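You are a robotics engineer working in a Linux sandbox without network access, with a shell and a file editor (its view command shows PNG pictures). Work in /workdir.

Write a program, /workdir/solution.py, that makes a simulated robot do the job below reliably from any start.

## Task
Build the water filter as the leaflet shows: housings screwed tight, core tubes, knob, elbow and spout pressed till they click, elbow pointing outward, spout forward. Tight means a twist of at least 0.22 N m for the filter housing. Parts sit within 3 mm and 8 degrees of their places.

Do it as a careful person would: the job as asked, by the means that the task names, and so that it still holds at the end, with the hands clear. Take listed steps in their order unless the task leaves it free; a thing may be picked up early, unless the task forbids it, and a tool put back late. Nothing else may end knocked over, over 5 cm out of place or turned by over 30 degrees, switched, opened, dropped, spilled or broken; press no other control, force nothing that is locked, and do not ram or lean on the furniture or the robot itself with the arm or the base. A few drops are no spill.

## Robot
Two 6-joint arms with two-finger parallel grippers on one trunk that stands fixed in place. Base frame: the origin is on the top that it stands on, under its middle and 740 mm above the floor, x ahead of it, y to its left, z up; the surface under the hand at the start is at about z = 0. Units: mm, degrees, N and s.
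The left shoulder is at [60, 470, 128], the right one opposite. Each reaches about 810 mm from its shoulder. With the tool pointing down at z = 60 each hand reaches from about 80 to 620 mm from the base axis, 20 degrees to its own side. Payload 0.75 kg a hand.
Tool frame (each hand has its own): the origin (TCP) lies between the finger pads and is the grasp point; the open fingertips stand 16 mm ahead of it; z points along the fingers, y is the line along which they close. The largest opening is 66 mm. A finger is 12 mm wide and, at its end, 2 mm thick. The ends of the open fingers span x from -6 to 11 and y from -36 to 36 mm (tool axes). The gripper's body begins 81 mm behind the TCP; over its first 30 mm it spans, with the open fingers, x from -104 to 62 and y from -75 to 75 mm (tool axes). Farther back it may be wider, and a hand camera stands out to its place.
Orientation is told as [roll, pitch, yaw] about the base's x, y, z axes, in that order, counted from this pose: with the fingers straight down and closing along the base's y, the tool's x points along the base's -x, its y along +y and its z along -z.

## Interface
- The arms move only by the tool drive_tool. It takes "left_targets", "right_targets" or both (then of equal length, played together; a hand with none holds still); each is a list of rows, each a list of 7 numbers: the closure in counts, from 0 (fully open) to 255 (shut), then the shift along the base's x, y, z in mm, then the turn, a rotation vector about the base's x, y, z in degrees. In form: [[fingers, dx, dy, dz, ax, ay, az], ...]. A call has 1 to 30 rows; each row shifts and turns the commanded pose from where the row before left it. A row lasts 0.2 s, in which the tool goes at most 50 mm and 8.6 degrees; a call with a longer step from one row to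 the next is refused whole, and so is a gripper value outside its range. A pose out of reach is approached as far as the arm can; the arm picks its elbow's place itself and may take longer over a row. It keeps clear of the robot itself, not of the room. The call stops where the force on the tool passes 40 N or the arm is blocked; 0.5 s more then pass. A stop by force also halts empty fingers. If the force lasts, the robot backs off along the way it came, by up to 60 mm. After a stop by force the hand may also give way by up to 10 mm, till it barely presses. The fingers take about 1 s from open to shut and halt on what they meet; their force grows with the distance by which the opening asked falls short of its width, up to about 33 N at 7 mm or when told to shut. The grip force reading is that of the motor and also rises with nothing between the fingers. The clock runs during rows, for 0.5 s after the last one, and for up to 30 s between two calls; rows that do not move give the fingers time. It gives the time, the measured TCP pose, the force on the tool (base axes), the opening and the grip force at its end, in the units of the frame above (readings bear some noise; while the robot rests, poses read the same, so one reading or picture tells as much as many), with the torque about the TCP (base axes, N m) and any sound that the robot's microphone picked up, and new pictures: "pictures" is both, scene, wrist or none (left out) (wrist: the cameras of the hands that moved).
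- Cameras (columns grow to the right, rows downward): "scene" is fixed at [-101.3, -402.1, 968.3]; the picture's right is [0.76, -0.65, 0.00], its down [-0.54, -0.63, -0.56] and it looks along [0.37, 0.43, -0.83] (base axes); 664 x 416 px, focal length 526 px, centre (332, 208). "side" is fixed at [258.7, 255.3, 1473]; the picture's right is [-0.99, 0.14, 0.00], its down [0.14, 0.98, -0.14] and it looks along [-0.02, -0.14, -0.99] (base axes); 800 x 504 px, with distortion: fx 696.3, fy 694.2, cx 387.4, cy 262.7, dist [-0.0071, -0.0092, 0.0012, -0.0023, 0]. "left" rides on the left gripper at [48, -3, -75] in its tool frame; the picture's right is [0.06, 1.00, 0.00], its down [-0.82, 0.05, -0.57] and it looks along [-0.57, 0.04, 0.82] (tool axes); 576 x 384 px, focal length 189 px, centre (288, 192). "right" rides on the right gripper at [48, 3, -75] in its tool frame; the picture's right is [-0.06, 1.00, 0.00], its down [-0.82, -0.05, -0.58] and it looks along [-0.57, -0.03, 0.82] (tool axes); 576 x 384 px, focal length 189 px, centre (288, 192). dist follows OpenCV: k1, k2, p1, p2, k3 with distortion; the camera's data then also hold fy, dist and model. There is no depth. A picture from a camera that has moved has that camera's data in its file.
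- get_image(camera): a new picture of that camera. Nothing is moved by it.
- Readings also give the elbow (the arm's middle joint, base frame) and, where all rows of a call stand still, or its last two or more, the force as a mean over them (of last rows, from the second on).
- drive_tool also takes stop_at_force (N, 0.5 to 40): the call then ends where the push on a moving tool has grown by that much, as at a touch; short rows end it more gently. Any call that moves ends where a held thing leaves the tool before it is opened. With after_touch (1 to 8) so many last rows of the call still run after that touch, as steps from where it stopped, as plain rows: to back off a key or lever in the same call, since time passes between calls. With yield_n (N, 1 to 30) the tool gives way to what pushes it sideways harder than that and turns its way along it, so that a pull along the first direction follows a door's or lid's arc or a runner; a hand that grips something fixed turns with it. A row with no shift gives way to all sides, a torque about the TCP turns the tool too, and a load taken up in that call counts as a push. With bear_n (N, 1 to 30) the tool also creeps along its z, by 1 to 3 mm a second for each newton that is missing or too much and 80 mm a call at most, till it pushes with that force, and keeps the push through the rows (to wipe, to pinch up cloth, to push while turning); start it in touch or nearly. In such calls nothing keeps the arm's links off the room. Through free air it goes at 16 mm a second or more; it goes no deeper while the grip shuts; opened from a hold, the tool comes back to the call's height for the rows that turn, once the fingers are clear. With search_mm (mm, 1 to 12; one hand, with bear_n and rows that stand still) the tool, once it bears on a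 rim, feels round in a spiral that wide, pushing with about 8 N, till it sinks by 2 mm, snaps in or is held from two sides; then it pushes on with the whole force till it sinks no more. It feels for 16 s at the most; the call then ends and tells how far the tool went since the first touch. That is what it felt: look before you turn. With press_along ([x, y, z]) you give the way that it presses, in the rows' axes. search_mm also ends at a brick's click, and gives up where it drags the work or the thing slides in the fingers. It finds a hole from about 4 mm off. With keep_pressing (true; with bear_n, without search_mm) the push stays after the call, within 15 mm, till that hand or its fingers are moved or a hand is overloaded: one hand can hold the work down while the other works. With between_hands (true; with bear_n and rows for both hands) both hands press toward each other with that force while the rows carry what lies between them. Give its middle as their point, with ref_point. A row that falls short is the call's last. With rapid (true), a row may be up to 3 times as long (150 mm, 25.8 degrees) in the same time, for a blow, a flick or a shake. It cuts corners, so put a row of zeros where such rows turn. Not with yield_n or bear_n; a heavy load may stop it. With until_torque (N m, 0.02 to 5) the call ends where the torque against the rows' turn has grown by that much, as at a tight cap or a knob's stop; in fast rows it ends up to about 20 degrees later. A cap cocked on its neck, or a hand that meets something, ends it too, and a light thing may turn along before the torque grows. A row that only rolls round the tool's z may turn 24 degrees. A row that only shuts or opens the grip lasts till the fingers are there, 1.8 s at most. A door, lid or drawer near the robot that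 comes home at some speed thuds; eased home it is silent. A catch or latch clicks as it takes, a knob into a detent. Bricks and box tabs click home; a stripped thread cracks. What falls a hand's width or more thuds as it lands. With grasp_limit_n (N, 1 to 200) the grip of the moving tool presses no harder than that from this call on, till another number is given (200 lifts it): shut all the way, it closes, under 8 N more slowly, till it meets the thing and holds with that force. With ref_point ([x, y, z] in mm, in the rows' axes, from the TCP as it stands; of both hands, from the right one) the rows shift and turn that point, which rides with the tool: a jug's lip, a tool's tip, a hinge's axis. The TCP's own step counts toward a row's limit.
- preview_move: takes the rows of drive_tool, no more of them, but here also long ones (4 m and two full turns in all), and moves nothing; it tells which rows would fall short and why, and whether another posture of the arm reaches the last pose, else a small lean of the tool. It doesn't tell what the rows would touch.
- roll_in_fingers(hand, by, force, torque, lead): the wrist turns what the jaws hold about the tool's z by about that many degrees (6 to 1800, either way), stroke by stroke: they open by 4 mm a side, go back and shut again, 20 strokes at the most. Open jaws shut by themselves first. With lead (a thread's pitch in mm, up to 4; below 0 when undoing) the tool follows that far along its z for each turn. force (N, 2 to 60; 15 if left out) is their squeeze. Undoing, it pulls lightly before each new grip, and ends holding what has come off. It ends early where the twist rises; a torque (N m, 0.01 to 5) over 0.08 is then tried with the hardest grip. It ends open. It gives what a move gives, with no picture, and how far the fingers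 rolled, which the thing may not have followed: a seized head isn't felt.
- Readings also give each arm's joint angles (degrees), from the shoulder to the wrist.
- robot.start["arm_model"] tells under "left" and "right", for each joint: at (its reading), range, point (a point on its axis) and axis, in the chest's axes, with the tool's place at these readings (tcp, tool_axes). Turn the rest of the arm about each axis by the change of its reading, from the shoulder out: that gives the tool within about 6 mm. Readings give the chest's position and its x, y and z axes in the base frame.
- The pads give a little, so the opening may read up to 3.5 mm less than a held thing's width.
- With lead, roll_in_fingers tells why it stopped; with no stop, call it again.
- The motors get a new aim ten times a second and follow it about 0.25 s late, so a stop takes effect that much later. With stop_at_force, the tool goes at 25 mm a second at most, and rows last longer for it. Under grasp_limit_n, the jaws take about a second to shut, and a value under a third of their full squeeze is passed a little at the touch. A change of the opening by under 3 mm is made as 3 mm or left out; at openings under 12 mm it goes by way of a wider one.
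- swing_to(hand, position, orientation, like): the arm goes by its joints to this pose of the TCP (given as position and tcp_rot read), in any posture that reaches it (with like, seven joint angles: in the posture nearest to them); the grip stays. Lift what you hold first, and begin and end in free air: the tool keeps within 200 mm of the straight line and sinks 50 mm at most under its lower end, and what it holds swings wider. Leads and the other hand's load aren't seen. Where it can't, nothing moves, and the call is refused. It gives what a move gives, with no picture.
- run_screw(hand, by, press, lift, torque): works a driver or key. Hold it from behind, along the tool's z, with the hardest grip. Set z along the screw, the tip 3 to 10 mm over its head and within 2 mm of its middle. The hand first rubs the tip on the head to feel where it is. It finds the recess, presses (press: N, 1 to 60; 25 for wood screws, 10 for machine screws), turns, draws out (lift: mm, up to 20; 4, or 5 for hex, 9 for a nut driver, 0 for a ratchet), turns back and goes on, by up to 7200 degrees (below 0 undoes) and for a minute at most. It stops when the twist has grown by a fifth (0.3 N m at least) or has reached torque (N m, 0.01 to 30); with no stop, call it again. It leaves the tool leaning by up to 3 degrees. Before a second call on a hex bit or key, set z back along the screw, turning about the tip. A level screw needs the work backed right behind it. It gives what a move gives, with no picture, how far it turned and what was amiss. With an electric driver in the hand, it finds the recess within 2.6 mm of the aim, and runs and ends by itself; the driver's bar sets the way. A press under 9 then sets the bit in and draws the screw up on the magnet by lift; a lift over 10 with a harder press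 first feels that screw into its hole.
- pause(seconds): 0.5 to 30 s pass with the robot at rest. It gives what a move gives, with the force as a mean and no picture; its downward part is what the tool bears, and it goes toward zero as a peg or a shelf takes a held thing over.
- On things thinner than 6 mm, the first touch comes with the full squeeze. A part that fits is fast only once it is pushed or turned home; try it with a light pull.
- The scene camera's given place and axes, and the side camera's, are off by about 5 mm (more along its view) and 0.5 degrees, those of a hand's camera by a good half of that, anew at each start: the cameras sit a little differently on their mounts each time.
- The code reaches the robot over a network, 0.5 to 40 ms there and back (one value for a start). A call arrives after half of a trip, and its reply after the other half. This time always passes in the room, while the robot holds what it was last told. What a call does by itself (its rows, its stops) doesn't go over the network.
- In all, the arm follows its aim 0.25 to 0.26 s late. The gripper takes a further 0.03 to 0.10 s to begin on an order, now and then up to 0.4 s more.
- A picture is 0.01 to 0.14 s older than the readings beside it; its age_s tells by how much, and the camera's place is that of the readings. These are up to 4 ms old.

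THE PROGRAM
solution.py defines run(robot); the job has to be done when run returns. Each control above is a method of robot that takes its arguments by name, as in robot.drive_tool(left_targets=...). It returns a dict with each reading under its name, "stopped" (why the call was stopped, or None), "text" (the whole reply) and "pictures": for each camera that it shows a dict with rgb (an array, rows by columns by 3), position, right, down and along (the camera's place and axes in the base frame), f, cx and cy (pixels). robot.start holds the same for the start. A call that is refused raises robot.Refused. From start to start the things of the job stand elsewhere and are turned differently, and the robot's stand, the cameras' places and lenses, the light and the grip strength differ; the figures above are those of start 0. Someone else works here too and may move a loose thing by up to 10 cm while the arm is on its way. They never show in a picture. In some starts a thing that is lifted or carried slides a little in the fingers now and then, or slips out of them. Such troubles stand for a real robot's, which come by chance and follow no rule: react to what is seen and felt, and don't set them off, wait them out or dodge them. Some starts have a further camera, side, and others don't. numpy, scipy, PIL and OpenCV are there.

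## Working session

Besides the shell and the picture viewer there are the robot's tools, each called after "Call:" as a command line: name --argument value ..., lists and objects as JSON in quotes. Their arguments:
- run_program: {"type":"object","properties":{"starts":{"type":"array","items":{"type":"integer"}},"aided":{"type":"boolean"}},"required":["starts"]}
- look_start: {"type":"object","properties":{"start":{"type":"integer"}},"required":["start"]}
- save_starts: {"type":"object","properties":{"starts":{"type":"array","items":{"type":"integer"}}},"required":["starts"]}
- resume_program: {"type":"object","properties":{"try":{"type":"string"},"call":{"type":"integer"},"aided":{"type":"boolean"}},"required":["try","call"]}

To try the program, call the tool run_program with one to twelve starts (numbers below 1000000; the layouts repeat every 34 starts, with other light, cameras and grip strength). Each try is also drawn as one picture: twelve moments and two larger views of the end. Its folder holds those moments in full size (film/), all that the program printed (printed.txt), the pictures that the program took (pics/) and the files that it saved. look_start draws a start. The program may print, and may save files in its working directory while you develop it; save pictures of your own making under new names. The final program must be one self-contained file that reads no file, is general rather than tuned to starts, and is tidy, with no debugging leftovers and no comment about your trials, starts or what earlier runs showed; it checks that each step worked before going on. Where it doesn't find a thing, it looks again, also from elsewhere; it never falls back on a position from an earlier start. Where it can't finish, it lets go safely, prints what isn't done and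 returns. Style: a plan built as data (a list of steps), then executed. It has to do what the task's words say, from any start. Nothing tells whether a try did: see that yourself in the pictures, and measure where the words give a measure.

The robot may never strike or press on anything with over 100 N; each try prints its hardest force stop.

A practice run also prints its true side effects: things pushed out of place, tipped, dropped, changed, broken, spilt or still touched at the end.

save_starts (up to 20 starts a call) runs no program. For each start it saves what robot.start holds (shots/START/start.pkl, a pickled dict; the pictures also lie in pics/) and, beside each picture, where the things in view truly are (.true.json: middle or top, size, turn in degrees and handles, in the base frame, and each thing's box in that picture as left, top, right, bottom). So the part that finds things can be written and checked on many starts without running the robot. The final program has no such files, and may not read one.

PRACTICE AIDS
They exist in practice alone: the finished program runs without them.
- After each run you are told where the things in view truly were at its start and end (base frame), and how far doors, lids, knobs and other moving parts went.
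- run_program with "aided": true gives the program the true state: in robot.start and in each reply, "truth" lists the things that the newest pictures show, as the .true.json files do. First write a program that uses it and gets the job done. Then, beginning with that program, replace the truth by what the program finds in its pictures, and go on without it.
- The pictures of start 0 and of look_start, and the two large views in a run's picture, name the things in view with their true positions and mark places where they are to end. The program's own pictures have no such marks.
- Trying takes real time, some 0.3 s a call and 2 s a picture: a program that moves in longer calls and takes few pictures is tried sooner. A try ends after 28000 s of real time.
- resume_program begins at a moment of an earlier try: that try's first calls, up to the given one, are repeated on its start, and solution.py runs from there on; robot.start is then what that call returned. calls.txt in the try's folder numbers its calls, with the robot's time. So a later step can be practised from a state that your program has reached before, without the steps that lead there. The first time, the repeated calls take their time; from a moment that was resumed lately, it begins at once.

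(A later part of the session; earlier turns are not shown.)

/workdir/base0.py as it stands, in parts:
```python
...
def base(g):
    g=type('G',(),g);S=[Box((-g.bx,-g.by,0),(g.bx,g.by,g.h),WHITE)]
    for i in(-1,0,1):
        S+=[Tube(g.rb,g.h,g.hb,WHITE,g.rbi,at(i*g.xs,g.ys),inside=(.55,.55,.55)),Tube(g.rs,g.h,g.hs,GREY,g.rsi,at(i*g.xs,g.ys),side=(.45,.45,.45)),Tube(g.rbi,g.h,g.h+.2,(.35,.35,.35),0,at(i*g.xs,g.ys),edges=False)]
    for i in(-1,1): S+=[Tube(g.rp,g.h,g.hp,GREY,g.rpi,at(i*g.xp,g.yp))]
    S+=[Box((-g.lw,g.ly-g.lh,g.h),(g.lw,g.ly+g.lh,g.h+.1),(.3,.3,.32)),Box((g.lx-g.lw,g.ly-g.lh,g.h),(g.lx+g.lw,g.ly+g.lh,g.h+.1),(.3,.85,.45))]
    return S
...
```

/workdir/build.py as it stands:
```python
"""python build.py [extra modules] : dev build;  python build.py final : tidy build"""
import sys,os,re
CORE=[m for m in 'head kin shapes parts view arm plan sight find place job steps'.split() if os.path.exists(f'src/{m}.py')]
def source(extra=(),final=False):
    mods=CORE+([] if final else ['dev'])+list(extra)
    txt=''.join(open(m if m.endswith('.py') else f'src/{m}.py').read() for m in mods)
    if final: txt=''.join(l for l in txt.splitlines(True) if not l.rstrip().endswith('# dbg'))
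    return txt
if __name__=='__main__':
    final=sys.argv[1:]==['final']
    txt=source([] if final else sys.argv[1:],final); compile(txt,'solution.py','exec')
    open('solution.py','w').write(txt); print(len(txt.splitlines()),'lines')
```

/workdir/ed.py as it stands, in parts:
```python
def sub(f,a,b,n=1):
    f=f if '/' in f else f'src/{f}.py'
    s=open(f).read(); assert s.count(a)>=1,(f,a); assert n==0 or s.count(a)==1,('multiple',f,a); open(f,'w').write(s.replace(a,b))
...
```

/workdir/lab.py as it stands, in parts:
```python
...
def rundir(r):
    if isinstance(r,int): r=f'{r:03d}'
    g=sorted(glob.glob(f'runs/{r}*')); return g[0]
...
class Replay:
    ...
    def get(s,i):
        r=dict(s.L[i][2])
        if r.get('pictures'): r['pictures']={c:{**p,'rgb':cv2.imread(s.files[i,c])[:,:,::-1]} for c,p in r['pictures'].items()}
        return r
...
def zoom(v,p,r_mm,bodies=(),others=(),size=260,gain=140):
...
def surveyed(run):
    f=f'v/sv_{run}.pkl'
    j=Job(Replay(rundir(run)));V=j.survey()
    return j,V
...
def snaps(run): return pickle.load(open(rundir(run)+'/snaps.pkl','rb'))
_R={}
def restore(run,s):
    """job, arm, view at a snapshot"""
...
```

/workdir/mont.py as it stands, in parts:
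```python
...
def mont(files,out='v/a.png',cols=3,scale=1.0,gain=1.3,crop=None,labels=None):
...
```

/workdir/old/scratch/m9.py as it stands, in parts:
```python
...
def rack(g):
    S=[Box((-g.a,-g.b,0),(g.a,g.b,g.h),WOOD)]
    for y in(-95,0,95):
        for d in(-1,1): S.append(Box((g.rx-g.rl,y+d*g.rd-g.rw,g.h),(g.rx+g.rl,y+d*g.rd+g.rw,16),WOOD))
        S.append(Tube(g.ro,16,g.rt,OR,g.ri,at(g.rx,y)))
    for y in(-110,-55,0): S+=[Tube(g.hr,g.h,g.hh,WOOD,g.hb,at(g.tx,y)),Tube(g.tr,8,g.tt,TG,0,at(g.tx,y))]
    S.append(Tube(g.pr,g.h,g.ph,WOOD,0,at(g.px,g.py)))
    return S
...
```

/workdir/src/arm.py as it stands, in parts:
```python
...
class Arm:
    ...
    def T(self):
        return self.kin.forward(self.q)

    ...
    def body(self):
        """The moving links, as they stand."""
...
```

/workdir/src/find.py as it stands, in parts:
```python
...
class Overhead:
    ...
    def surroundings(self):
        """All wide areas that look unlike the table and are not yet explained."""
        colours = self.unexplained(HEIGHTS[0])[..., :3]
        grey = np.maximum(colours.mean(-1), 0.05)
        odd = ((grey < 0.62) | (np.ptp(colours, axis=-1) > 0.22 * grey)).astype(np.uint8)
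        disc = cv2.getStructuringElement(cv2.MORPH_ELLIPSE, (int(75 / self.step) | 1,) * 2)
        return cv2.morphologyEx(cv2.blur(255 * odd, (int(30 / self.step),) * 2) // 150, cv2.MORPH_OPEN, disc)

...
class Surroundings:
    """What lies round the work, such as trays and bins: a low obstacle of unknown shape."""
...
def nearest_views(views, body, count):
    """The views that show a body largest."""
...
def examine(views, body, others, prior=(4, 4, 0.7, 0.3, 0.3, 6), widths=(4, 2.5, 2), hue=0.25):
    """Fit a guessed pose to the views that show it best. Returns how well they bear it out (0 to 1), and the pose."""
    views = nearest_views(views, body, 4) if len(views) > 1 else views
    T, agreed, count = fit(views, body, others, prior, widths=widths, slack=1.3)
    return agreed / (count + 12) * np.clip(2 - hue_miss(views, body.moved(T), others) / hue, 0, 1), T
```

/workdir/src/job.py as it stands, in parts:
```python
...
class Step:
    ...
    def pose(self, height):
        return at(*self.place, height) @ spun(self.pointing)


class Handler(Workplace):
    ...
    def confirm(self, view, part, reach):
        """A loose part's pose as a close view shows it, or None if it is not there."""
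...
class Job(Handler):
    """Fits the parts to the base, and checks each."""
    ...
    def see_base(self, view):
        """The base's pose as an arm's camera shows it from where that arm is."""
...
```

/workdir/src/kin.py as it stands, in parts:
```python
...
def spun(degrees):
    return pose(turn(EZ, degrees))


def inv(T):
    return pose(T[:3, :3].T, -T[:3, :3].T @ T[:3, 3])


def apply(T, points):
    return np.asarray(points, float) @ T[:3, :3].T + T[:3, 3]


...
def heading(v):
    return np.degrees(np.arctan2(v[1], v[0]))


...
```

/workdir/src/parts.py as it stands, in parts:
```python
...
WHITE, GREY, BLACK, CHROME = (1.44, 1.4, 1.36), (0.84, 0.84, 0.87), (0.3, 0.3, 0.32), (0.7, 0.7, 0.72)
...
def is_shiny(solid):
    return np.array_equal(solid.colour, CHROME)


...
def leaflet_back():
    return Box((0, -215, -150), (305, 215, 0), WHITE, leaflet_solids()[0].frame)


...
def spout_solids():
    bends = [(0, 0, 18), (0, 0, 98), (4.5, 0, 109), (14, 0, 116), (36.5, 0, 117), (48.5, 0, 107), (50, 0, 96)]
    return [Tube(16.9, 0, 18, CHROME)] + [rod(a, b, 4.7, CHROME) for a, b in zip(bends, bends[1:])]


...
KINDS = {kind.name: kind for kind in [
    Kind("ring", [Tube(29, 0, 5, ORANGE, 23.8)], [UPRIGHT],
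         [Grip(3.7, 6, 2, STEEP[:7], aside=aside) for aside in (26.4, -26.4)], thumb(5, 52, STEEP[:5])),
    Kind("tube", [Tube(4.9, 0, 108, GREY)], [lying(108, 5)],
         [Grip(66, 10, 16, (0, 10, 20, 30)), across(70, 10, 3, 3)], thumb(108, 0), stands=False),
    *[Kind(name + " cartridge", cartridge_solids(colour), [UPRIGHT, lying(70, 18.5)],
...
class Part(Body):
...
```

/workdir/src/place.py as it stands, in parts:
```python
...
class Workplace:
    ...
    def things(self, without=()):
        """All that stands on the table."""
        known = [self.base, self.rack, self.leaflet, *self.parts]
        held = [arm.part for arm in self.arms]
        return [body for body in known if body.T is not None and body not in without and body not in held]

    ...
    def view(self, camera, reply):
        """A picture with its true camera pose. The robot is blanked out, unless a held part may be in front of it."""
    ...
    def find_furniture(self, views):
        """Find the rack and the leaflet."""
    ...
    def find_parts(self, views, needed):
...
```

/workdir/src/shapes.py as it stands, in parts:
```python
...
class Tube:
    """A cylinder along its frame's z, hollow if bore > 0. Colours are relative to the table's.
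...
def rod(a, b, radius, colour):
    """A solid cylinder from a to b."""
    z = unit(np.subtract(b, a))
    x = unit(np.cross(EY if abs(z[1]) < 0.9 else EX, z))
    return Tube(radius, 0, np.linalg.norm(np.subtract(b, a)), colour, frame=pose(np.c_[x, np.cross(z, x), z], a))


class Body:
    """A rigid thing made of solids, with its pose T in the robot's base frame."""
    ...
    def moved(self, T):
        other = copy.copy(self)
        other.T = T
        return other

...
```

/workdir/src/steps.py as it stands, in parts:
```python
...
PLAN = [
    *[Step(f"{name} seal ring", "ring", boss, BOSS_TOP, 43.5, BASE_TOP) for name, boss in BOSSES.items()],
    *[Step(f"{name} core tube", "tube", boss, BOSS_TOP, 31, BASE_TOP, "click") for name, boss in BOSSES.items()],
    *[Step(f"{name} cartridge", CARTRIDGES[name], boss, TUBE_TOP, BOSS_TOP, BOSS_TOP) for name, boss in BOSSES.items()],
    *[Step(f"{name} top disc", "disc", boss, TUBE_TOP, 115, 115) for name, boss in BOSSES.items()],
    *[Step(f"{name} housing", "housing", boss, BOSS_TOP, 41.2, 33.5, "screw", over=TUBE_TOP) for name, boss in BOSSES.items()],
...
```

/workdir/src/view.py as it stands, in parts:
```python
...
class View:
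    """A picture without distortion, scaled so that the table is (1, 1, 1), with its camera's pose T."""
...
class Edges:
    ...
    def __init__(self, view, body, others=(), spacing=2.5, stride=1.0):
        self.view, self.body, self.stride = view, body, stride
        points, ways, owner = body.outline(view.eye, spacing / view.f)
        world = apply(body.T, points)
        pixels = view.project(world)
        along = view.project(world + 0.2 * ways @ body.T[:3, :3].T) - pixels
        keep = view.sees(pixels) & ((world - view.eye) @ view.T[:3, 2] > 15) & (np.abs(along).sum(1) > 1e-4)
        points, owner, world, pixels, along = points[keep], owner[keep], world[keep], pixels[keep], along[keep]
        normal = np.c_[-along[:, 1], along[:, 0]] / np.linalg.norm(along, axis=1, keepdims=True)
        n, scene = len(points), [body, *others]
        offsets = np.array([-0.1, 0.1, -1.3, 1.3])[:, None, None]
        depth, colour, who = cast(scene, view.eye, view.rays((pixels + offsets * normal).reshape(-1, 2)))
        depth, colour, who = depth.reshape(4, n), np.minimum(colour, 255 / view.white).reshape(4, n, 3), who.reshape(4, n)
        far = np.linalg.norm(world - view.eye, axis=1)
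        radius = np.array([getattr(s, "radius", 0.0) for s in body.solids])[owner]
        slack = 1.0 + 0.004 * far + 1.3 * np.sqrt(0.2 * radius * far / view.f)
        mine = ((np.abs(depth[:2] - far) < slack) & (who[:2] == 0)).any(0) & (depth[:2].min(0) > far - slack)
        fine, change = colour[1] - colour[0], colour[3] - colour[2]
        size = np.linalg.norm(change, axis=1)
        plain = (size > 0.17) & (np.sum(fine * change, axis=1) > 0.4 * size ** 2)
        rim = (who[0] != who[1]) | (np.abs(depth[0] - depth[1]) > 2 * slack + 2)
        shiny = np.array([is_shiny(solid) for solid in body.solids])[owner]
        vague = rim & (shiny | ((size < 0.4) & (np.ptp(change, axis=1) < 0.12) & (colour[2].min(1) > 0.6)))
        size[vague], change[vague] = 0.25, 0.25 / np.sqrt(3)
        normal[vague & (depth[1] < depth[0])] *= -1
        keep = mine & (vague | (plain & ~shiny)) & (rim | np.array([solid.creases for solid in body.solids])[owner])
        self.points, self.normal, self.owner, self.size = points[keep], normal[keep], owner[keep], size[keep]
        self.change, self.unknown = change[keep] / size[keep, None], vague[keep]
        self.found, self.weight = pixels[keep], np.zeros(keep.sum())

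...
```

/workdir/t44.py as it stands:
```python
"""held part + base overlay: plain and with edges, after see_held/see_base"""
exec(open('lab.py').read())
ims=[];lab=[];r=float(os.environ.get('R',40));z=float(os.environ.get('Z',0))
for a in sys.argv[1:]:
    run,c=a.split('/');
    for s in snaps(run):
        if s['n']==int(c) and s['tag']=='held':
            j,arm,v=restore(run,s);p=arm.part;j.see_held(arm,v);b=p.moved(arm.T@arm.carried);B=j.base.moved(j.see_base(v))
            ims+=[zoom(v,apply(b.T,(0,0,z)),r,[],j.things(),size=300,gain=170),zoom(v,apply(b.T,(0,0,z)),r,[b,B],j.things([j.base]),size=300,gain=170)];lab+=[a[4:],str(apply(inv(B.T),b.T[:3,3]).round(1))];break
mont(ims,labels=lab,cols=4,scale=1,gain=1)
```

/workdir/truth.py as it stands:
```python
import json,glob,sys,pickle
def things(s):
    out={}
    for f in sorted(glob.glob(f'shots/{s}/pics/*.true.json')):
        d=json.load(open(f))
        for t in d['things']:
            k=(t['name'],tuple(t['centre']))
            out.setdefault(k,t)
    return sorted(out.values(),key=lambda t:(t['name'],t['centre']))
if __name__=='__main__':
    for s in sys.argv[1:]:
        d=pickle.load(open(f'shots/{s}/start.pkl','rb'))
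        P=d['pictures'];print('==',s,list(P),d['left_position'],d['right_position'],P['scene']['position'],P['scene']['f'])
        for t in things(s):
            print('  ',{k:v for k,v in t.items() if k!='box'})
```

View /workdir/v/a.png

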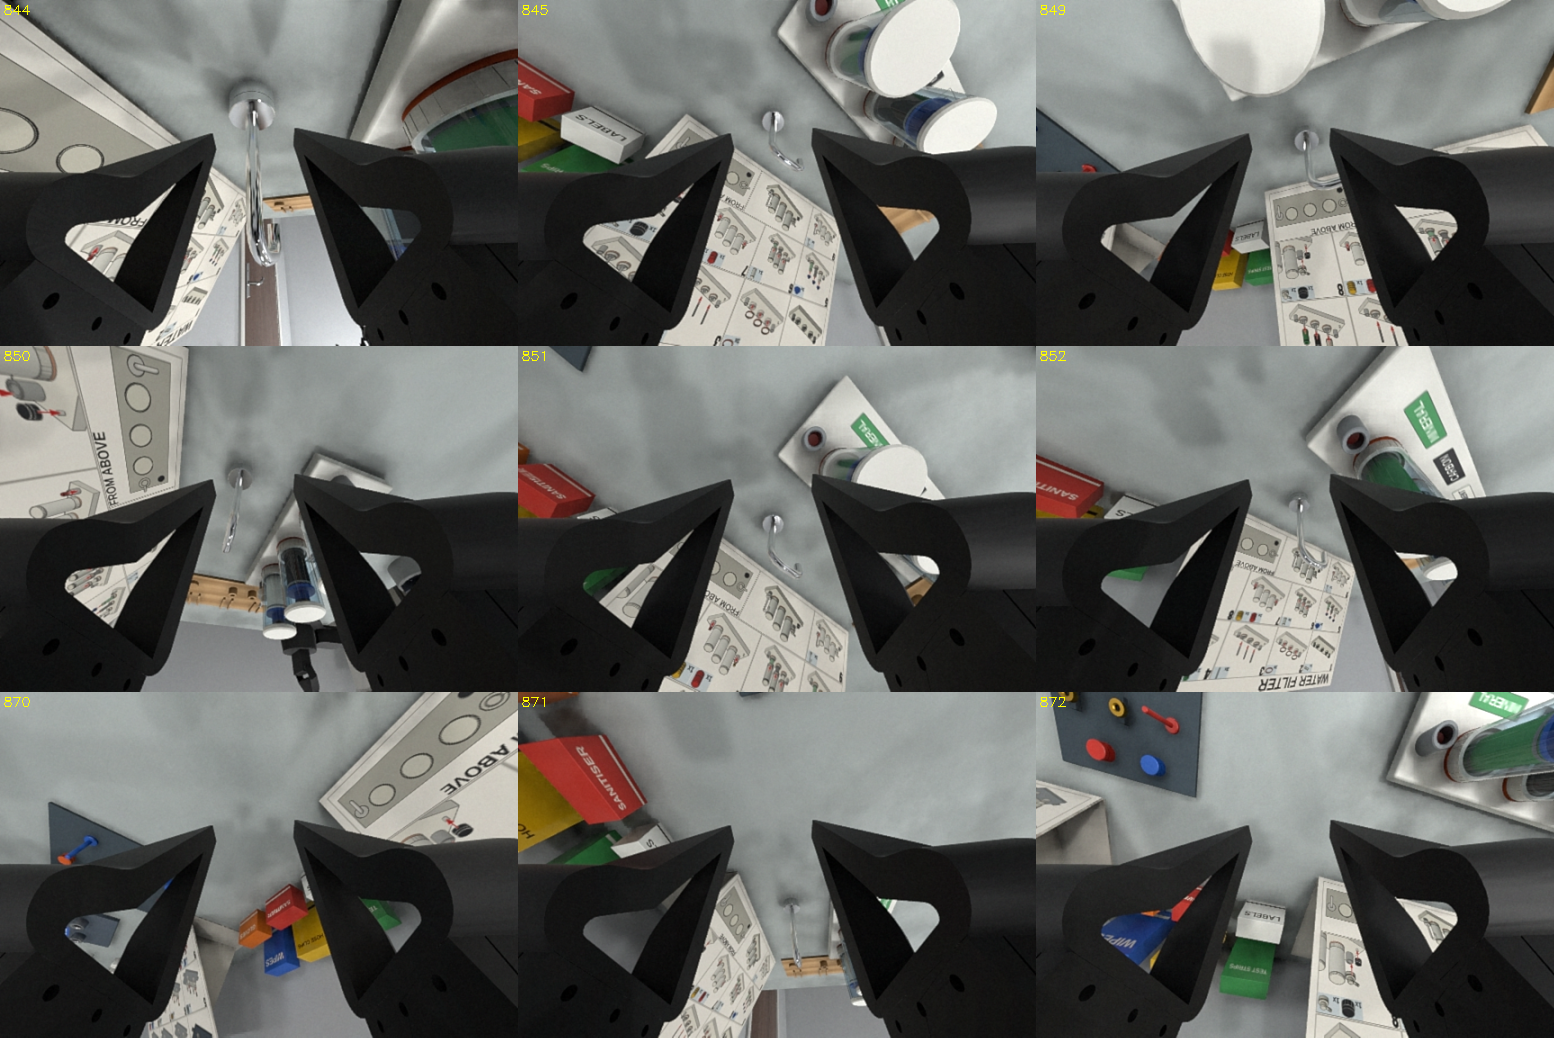

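```bash
cd /workdir && cat > t50.py <<'E'
"""cache surveys: views + job state"""
exec(open('lab.py').read())
import time
for run in sys.argv[1:]:
    t=time.time();j,V=surveyed(run);j.find_furniture(V);j.find_parts(V,[s.kind for s in PLAN if s.kind!='spout'])
    S=[(v.image.astype('f2'),v.usable,v.T,v.f,v.middle,v.white) for v in V]
    pickle.dump(dict(views=S,base=j.base.T,rack=j.rack.T,leaflet=j.leaflet.T,parts=[(p.name,p.T) for p in j.parts],sur=j.surroundings[0].__dict__),open(f'v/sv_{run}.pkl','wb'))
    print(run,len(V),time.time()-t,j.leaflet.T[:2,3],heading(j.leaflet.T[:3,0]),flush=True)
E
export OMP_NUM_THREADS=1 OPENBLAS_NUM_THREADS=1
(python t50.py 018_start13 018_start7 019_start0 019_start1 019_start11 019_start18 019_start23 &) ; python t50.py 019_start27 019_start3 019_start33 019_start4 019_start5 019_start8 019_start9; sleep 20; df -h . | tail -1
```

```text
018_start13 25 16.949154138565063 [538.12  16.38] 0.39418962588128925
019_start27 25 17.566670417785645 [540.62   8.33] -1.1673770632513234
018_start7 25 15.538748741149902 [531.3  218.54] -0.5441266459756922
019_start3 25 16.435696363449097 [535.61  14.63] -0.7293524599096769
019_start0 25 16.47496247291565 [533.16   7.8 ] 1.1607506088859654
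019_start33 25 19.014281272888184 [538.12   6.09] -0.2025784083911789
019_start1 25 15.549089193344116 [532.76  68.03] -0.5953322537640805
019_start4 25 15.158228635787964 [480.25  21.99] -0.5083454953840412
019_start11 25 15.888856887817383 [530.33  67.01] -0.8114441268114403
019_start5 25 17.104040145874023 [538.81  17.  ] -0.024516609798629907
019_start18 25 17.872822761535645 [538.88  75.15] -0.790136944181028
019_start8 25 15.532185316085815 [535.79 113.15] -0.71590664168743
019_start23 25 17.762959241867065 [542.83   7.21] -0.39366267214602174
019_start9 25 15.648580074310303 [489.9   81.72] -1.6191524819505634
/dev/vda        252G  5.6G   76G   7% /
```

```bash
cd /workdir && cat > spset.py <<'E'
"""episodes for the spout finder (exec after lab.py)"""
def load_survey(run):
    D=pickle.load(open(f'v/sv_{run}.pkl','rb'));j=Job(Replay(rundir(run)));j.base.T,j.rack.T,j.leaflet.T=D['base'],D['rack'],D['leaflet']
    j.parts=[Part(KINDS[n],T) for n,T in D['parts']];S=Surroundings.__new__(Surroundings);S.__dict__=D['sur'];j.surroundings=[S,Body('b',[leaflet_back()],j.leaflet.T)]
    V=[]
    for im,us,T,f,mid,wh in D['views']:
        v=View.__new__(View);v.image,v.usable,v.T,v.f,v.middle,v.white=im.astype('f4'),us,T,f,mid,wh;V.append(v)
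    return j,V
def spout_after(run,n):
    """pose at the last confirm before the next grip"""
    S=[s for s in snaps(run) if s['tag']=='confirm' and s['n']>=n and s['parts'][s['part']][0]=='spout']
    s=next(b for a,b in zip(S,S[1:]) if b['n']==a['n']+1 and b['reach']==3)
    return s['parts'][s['part']][1]
def load_near(run,calls):
    s=max((s for s in snaps(run) if s['n']<=calls[0]),key=lambda s:s['n']);j,arm,_=restore(run,s);R=_R[run][0]
    for a in j.arms: a.part=None
    j.parts=[p for p in j.parts if p.name!='spout'];j.surroundings=load_survey(run)[0].surroundings;V=[]
    for c in calls:
        for (i,cam) in R.files:
            if i==c:
                for a in j.arms: a.reply=R.get(c)
                V.append(j.view(cam,R.get(c)))
    return j,V
SURVEYS={'018_start13':0,'018_start7':0,'019_start0':0,'019_start1':0,'019_start11':760,'019_start18':745,'019_start23':0,'019_start27':None,'019_start3':0,'019_start33':0,'019_start4':727,'019_start5':0,'019_start8':0,'019_start9':0}
NEAR=[('019_start4',range(765,770),'stand',(131.5,149.5)),('019_start3',range(848,853),'stand',(436,-2)),('019_start3',range(713,716),738,None),('019_start3',range(735,739),738,None),
      ('019_start3',range(767,770),769,None),('019_start11',range(759,761),760,None),('019_start18',range(742,746),745,None),('019_start4',range(718,720),727,None),
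      ('019_start4',range(713,718),None,(457,68)),('019_start4',range(773,777),None,(407,244)),('019_start4',range(798,802),None,(458,-24)),('019_start3',range(869,873),None,(633,-275)),
      ('019_start18',range(716,720),None,(629,-188)),('019_start11',range(723,727),None,(629,-221))]
E
cat > t51.py <<'E'
exec(open('lab.py').read());exec(open('spset.py').read())
ims=[];lab=[];k=KINDS['spout']
for run,n in list(SURVEYS.items())[int(sys.argv[1]):int(sys.argv[2])]:
    if n is None: continue
    j,V=load_survey(run);T=spout_after(run,n);p=Part(k,T);W=nearest_views(V,p,4)
    sc,U=examine(V,p,j.things(),(6,6,4,5,5,8));print(run,round(sc,2),T[:3,3],T[2,:3],U[2],[int(np.linalg.norm(v.eye-T[:3,3])) for v in W])
    p.T=U
    ims+=[zoom(W[0],apply(U,p.centre),85,[],size=250)]+[zoom(v,apply(U,p.centre),85,[p],j.things(),size=250) for v in W];lab+=[run[4:]+f' {sc:.2f}']+['']*len(W)
mont(ims,labels=lab,cols=5,scale=1,gain=1)
E
python t51.py 0 6
```

```text
018_start13 0.52 [472.06 122.28  17.72] [ 0.06  0.99 -0.14] [-0.    0.99 -0.13 20.16] [315, 1212, 380, 412]
018_start7 0.66 [195.78 661.48  19.17] [-0.01  0.99 -0.14] [ 0.04  0.98 -0.18 20.3 ] [331, 1396]
019_start0 0.63 [383.58 220.3   23.29] [ 0.07  0.99 -0.11] [-0.09  0.99 -0.06 22.17] [317, 293, 337, 1440]
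019_start1 0.47 [619.86 403.52  22.76] [ 0.08  0.98 -0.2 ] [ 0.14  0.96 -0.22 21.27] [370, 1285, 531, 561]
019_start11 0.5 [450.17 177.13  25.78] [ 0.1   0.97 -0.22] [ 0.03  0.99 -0.13 21.31] [1112, 351, 331, 354]
019_start18 0.42 [519.38 335.25  16.53] [-0.01  1.   -0.09] [ 0.11  0.98 -0.15 21.42] [1230, 315, 474, 404]
```

View /workdir/v/a.png

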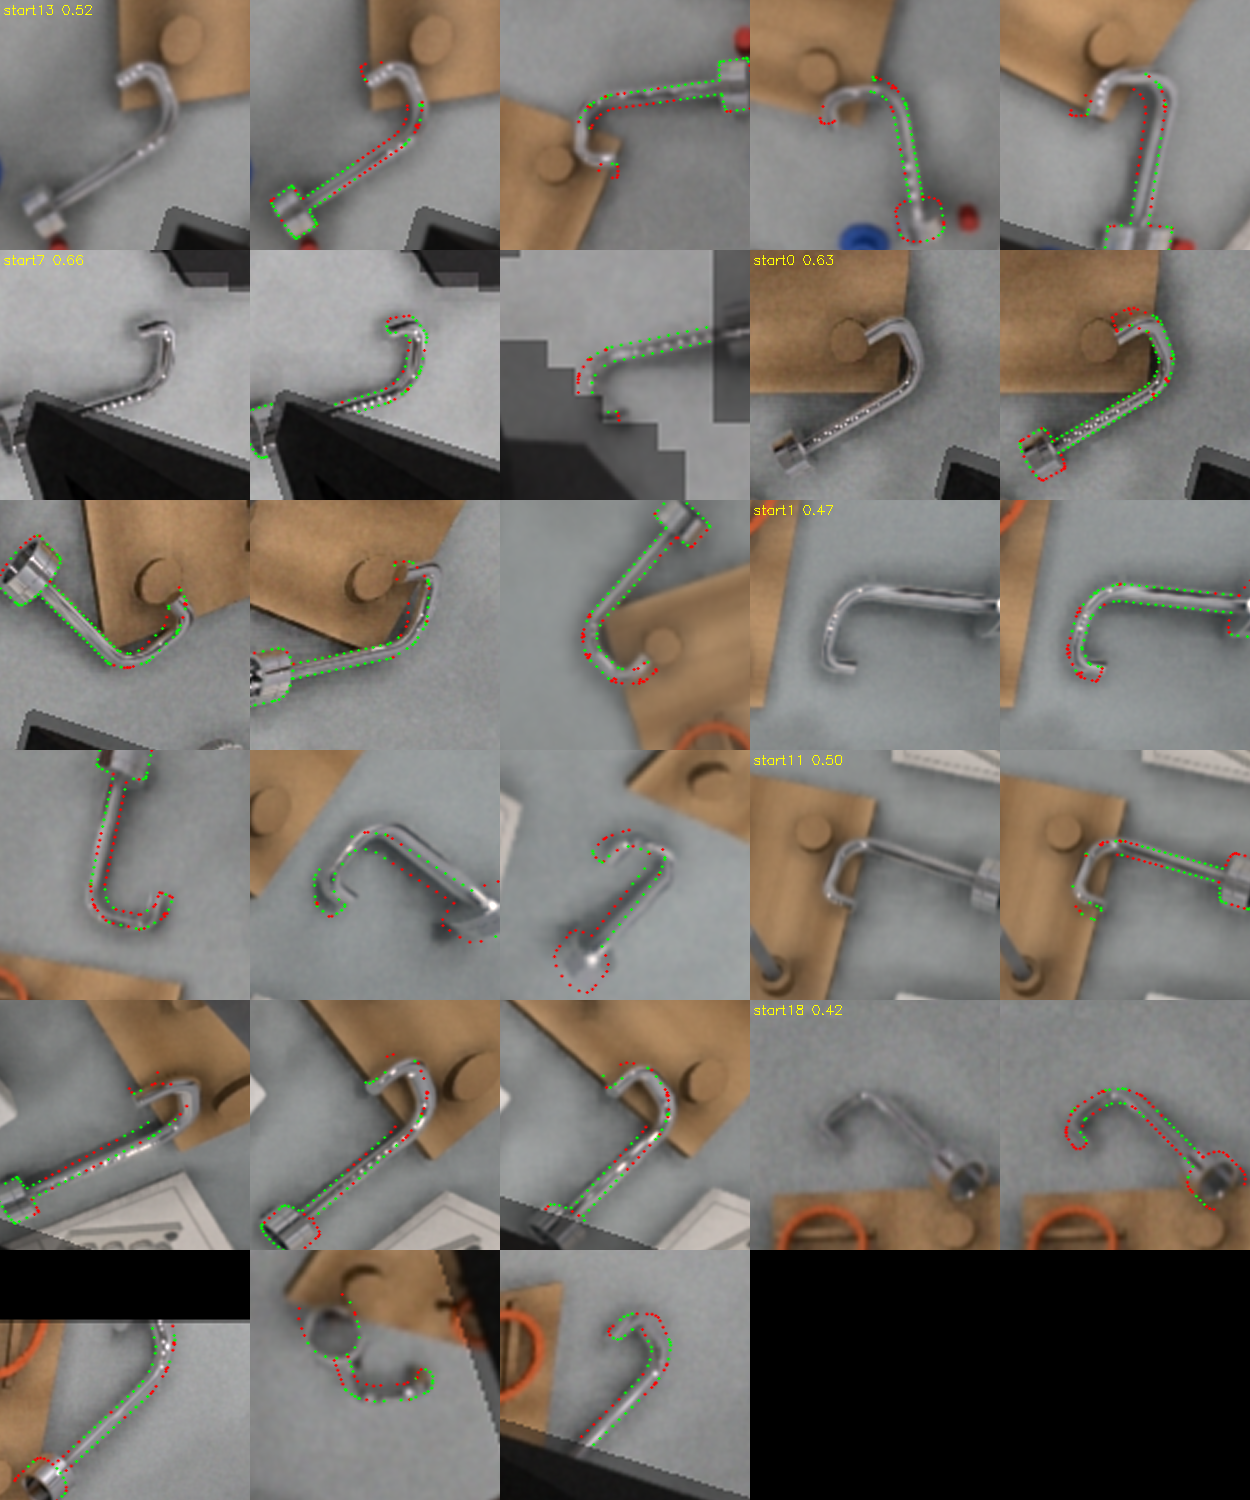

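```bash
cd /workdir && cat > t52.py <<'E'
exec(open('lab.py').read());exec(open('spset.py').read())
ims=[];lab=[]
for run in ['018_start7','019_start1','019_start5','019_start8','019_start9','019_start23']:
    S=[s for s in snaps(run) if s['tag']=='confirm' and s['parts'][s['part']][0]=='spout'][:1]+[s for s in snaps(run) if s['tag']=='turn'][:1]
    for s in S:
        j,arm,v=restore(run,s);p=j.parts[s['part']]
        if s['tag']=='confirm': p.T=j.confirm(v,p,14)
        else: p.T=max([examine([v],p.moved(p.T@spun(y)),j.things([p]),(3,3,1,.3,.3,6)) for y in range(-20,21,10)],key=lambda o:o[0])[1]
        ims+=[zoom(v,apply(p.T,(22,0,92)),52,[p],j.things([p]),size=380,gain=150)];lab+=[run[4:]+' '+str(s['n'])]
mont(ims,labels=lab,cols=4,scale=1,gain=1)
E
python t52.py
```

```text
(no output)
```

View /workdir/v/a.png

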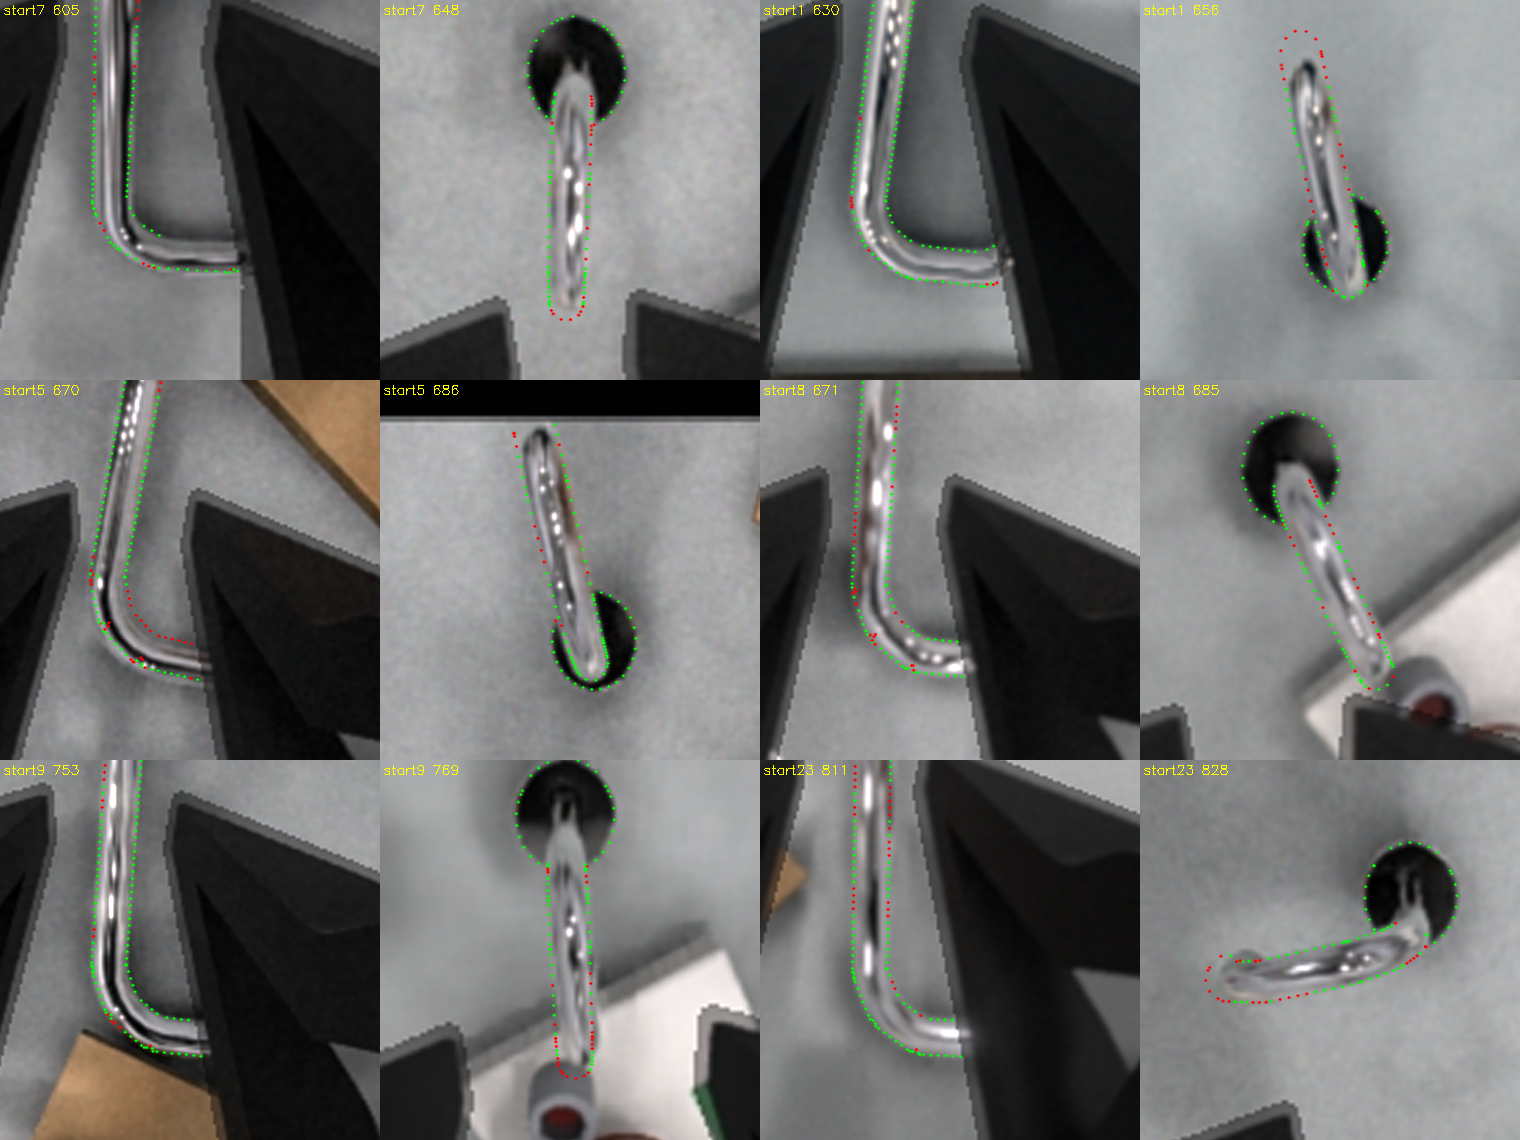

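```bash
cd /workdir && cat > t53.py <<'E'
exec(open('lab.py').read());exec(open('spset.py').read())
D=[]
for run in SURVEYS:
    for s in snaps(run):
        if s['tag']=='turn' and s['parts'][s['part']][1][2,2]>.999 and s['parts'][s['part']][1][0,3]<440:
            j,arm,v=restore(run,s);p=j.parts[s['part']]
            sc,T=max([examine([v],p.moved(p.T@spun(y)),j.things([p]),(3,3,1,.3,.3,6)) for y in range(-20,21,10)],key=lambda o:o[0])
            if sc>.5: D.append((v,T,j.things([p]),(3,3,1,.3,.3,6)))
print(len(D))
for run,calls,n,_ in NEAR:
    if isinstance(n,int):
        j,V=load_near(run,calls);T=spout_after(run,n)
        for v in V:
            sc,U=examine([v],Part(KINDS['spout'],T),j.things(),(6,6,2,3,3,8))
            if sc>.5: D.append((v,U,j.things(),(6,6,2,3,3,8)))
print(len(D))
for run,n in SURVEYS.items():
    if n is None: continue
    j,V=load_survey(run);T=spout_after(run,n);v=nearest_views(V,Part(KINDS['spout'],T),1)[0]
    sc,U=examine([v],Part(KINDS['spout'],T),j.things(),(6,6,2,3,3,8))
    if sc>.5: D.append((v,U,j.things(),(6,6,2,3,3,8)))
print(len(D))
def solids(H,R,L,R2,tip,r,rs):
    b=[(0,0,18),(0,0,H-R)]+[(R-R*np.cos(a),0,H-R+R*np.sin(a)) for a in np.radians((30,60,90))]+[(L-R2+R2*np.sin(a),0,H-R2+R2*np.cos(a)) for a in np.radians((0,45,90))]+[(L,0,tip)]
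    return [Tube(rs,0,18,CHROME)]+[rod(a,c,r,CHROME) for a,c in zip(b,b[1:])]
def score(S): return np.mean([examine([v],Body('s',S,T),o,pr)[0] for v,T,o,pr in D])
print('old',score(spout_solids()))
x=np.array([117,19,46,15,96,4.5,16.9]);st=np.array([1.2,3,1.5,3,3,.2,.3]);best=score(solids(*x));print(best)
for it in range(2):
    for k in range(len(x)):
        for sgn in (1,-1):
            moved=False
            while True:
                y=x.copy();y[k]+=sgn*st[k]
                if y[4]>=y[0]-y[3]-.5: break
                s=score(solids(*y))
                if s<=best: break
                x,best,moved=y,s,True
            if moved: break
        print(it,k,x,round(best,3),flush=True)
    st*=.5
E
time python t53.py
```

```text
33
47
58
old 0.6619193548779654
0.6822121551114066
0 0 [117.   19.   46.   15.   96.    4.5  16.9] 0.682
0 1 [117.   22.   46.   15.   96.    4.5  16.9] 0.684
0 2 [117.   22.   46.   15.   96.    4.5  16.9] 0.684
0 3 [117.   22.   46.   15.   96.    4.5  16.9] 0.684
0 4 [117.   22.   46.   15.   96.    4.5  16.9] 0.684
0 5 [117.   22.   46.   15.   96.    4.5  16.9] 0.684
0 6 [117.   22.   46.   15.   96.    4.5  16.3] 0.687
1 0 [117.   22.   46.   15.   96.    4.5  16.3] 0.687
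1 1 [117.   22.   46.   15.   96.    4.5  16.3] 0.687
1 2 [117.   22.   46.   15.   96.    4.5  16.3] 0.687
1 3 [117.   22.   46.   13.5  96.    4.5  16.3] 0.689
1 4 [117.   22.   46.   13.5  96.    4.5  16.3] 0.689
1 5 [117.   22.   46.   13.5  96.    4.5  16.3] 0.689
1 6 [117.    22.    46.    13.5   96.     4.5   16.45] 0.69
real	0m45.940s
user	0m44.793s
sys	0m0.759s
```

```bash
cd /workdir && cat > t54.py <<'E'
exec(open('lab.py').read());exec(open('spset.py').read())
ims=[];lab=[]
for run in ['018_start7','019_start1','019_start5','019_start8','019_start9','019_start23']:
    S=[s for s in snaps(run) if s['tag']=='confirm' and s['parts'][s['part']][0]=='spout']
    S=S[-2:-1]+[s for s in snaps(run) if s['tag']=='fitted' and s['step']=='spout'][:1]
    for s in S:
        j,arm,v=restore(run,s);p=j.parts[s['part']]
        if s['tag']=='confirm': p.T=j.confirm(v,p,14)
        else: p.T=examine([v],p.moved(j.see_base(v)@p.seat),j.things([p]),(3,3,2,.3,.3,6))[1]
        ims+=[zoom(v,apply(p.T,(0,0,10)),26,[p],j.things([p]),size=380,gain=150)];lab+=[run[4:]+' '+str(s['n'])+str(apply(inv(p.T),v.eye).round())]
mont(ims,labels=lab,cols=4,scale=1,gain=1)
E
python t54.py
```

```text
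(no output)
```

View /workdir/v/a.png

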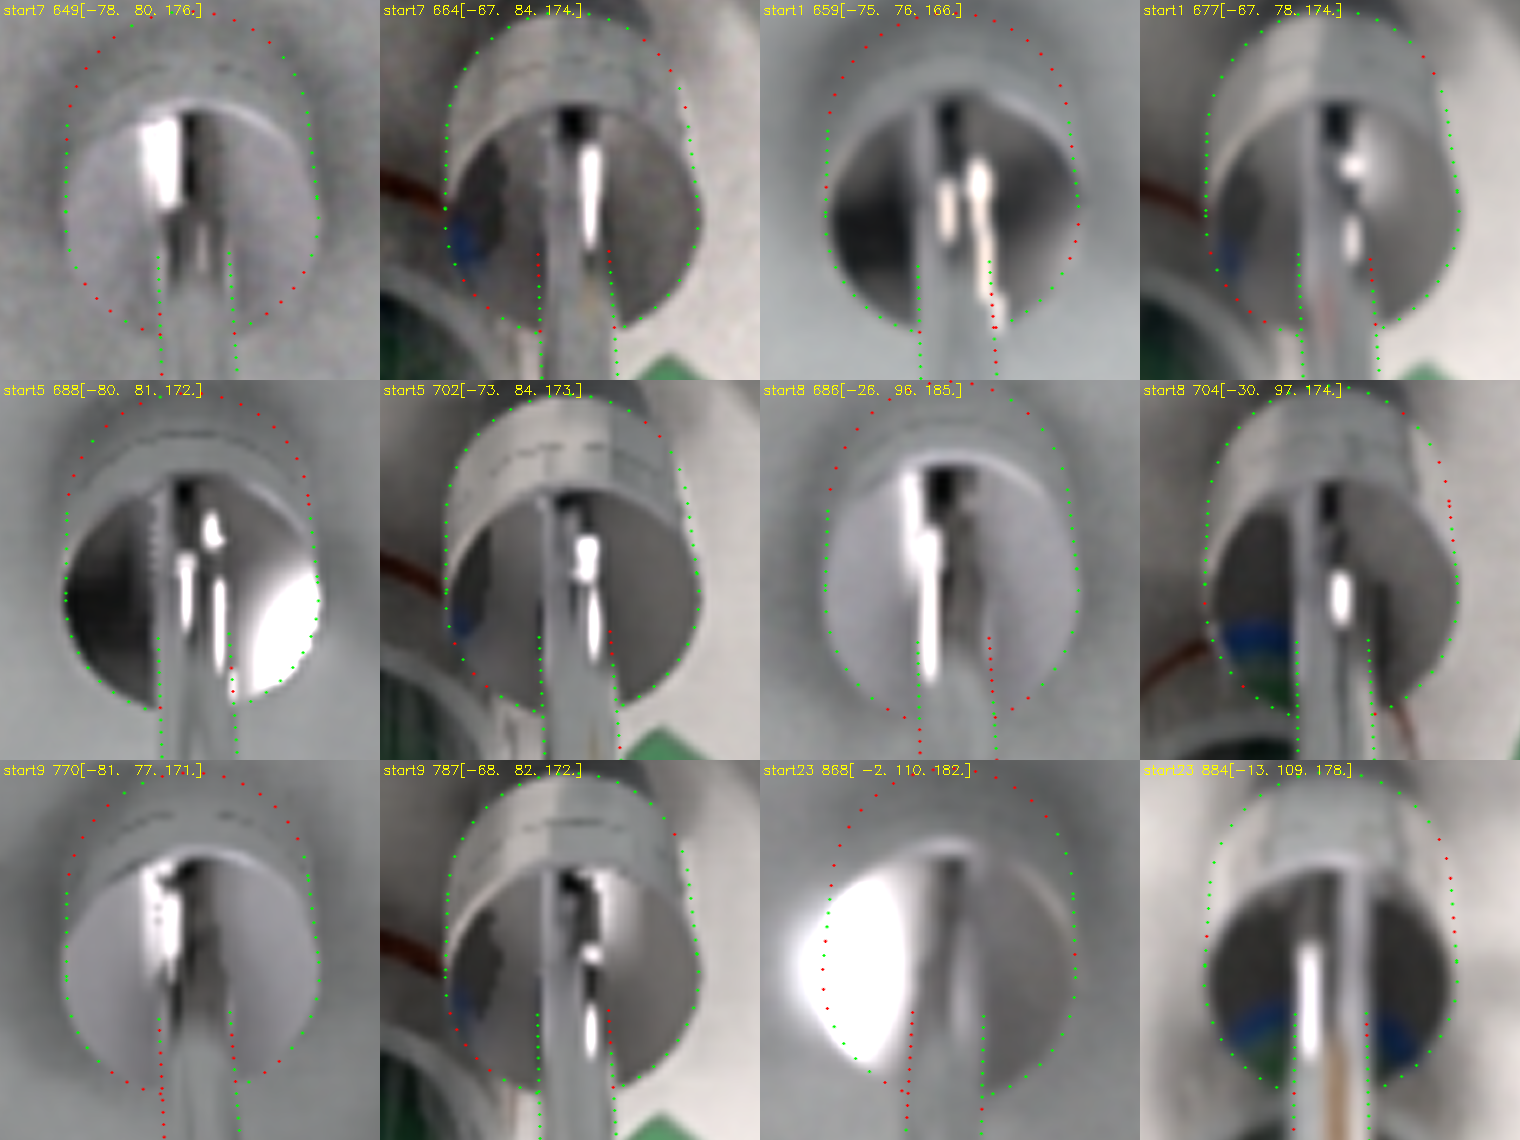

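```bash
cd /workdir && cat ed.py && python - <<'E'
from ed import *
sub('shapes','''    """A solid cylinder from a to b."""''','''    """A solid cylinder from a to b, whose ends are joined to something."""''')
sub('shapes','''frame=pose(np.c_[x, np.cross(z, x), z], a))''','''frame=pose(np.c_[x, np.cross(z, x), z], a), creases=False)''')
sub('parts','''    bends = [(0, 0, 18), (0, 0, 98), (4.5, 0, 109), (14, 0, 116), (36.5, 0, 117), (48.5, 0, 107), (50, 0, 96)]
    return [Tube(16.9, 0, 18, CHROME)] + [rod(a, b, 4.7, CHROME) for a, b in zip(bends, bends[1:])]''','''    bends = [(0, 0, 18), (0, 0, 96), (3, 0, 106.5), (10.5, 0, 114), (21, 0, 117), (32, 0, 117), (42, 0, 113), (46, 0, 103), (46, 0, 96)]
    return [Tube(16.9, 0, 18, CHROME)] + [rod(a, b, 4.5, CHROME) for a, b in zip(bends, bends[1:])]''')
sub('view','''        shiny = np.array([is_shiny(solid) for solid in body.solids])[owner]
        vague = rim & (shiny | ((size < 0.4) & (np.ptp(change, axis=1) < 0.12) & (colour[2].min(1) > 0.6)))
''','''        shiny, creases = np.array([(is_shiny(solid), solid.creases) for solid in body.solids])[owner].T
        vague = shiny | (rim & (size < 0.4) & (np.ptp(change, axis=1) < 0.12) & (colour[2].min(1) > 0.6))
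''')
sub('view','''        keep = mine & (vague | (plain & ~shiny)) & (rim | np.array([solid.creases for solid in body.solids])[owner])
''','''        busy = np.isin(who, [index for index, other in enumerate(scene) if other.name == "leaflet" and index]).any(0)
        keep = mine & (vague | plain) & (rim | creases) & ~(shiny & busy)
''')
E
grep -n "rod(" src/*.py | cut -c1-140; grep -h -B0 -A1 "gripped" runs/019*/trace.txt | grep "held elbow" | awk '{print $4}' | tr '\n' ' '; R=50 python t44.py 019_start18/771 019_start18/786 019_start18/790 019_start3/796 019_start3/812 019_start3/818 019_start3/833 019_start0/805
```

```text
def sub(f,a,b,n=1):
    f=f if '/' in f else f'src/{f}.py'
    s=open(f).read(); assert s.count(a)>=1,(f,a); assert n==0 or s.count(a)==1,('multiple',f,a); open(f,'w').write(s.replace(a,b))
def cut(f,a,b,new):
    """replace from the start of a up to (not including) b"""
    f=f if '/' in f else f'src/{f}.py'
    s=open(f).read(); assert s.count(a)==1,(f,a,s.count(a)); i=s.index(a); k=len(s) if b is None else s.index(b,i+len(a)); open(f,'w').write(s[:i]+new+s[k:])
src/arm.py:71:        solids = [rod(points[0], knee, 25, BLACK), rod(knee, points[2], 42, BLACK), rod(points[2], points[3], 34, BLACK),
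src/parts.py:58:    return [Tube(16.9, 0, 18, CHROME)] + [rod(a, b, 4.5, CHROME) for a, b in zip(bends, bends[1:])]
src/parts.py:131:    Kind("elbow", [Tube(17.7, 0, 12.1, WHITE), Tube(11, 12.1, 25.2, WHITE), rod((0, 0, 19.6), (33.8, 0, 19.6), 3.8, WHITE)]
src/plan.py:11:    mast = [Tube(50, 0, 36, GREY), Tube(42, 36, 110, BLACK), rod((0, 0, 90), (-180, 0, 640), 26, BLACK)]
src/shapes.py:102:def rod(a, b, radius, colour):
33.60 33.30 33.80 33.40 33.90 33.40 33.60 33.70 33.50 33.40 33.90 33.80 33.60 
```

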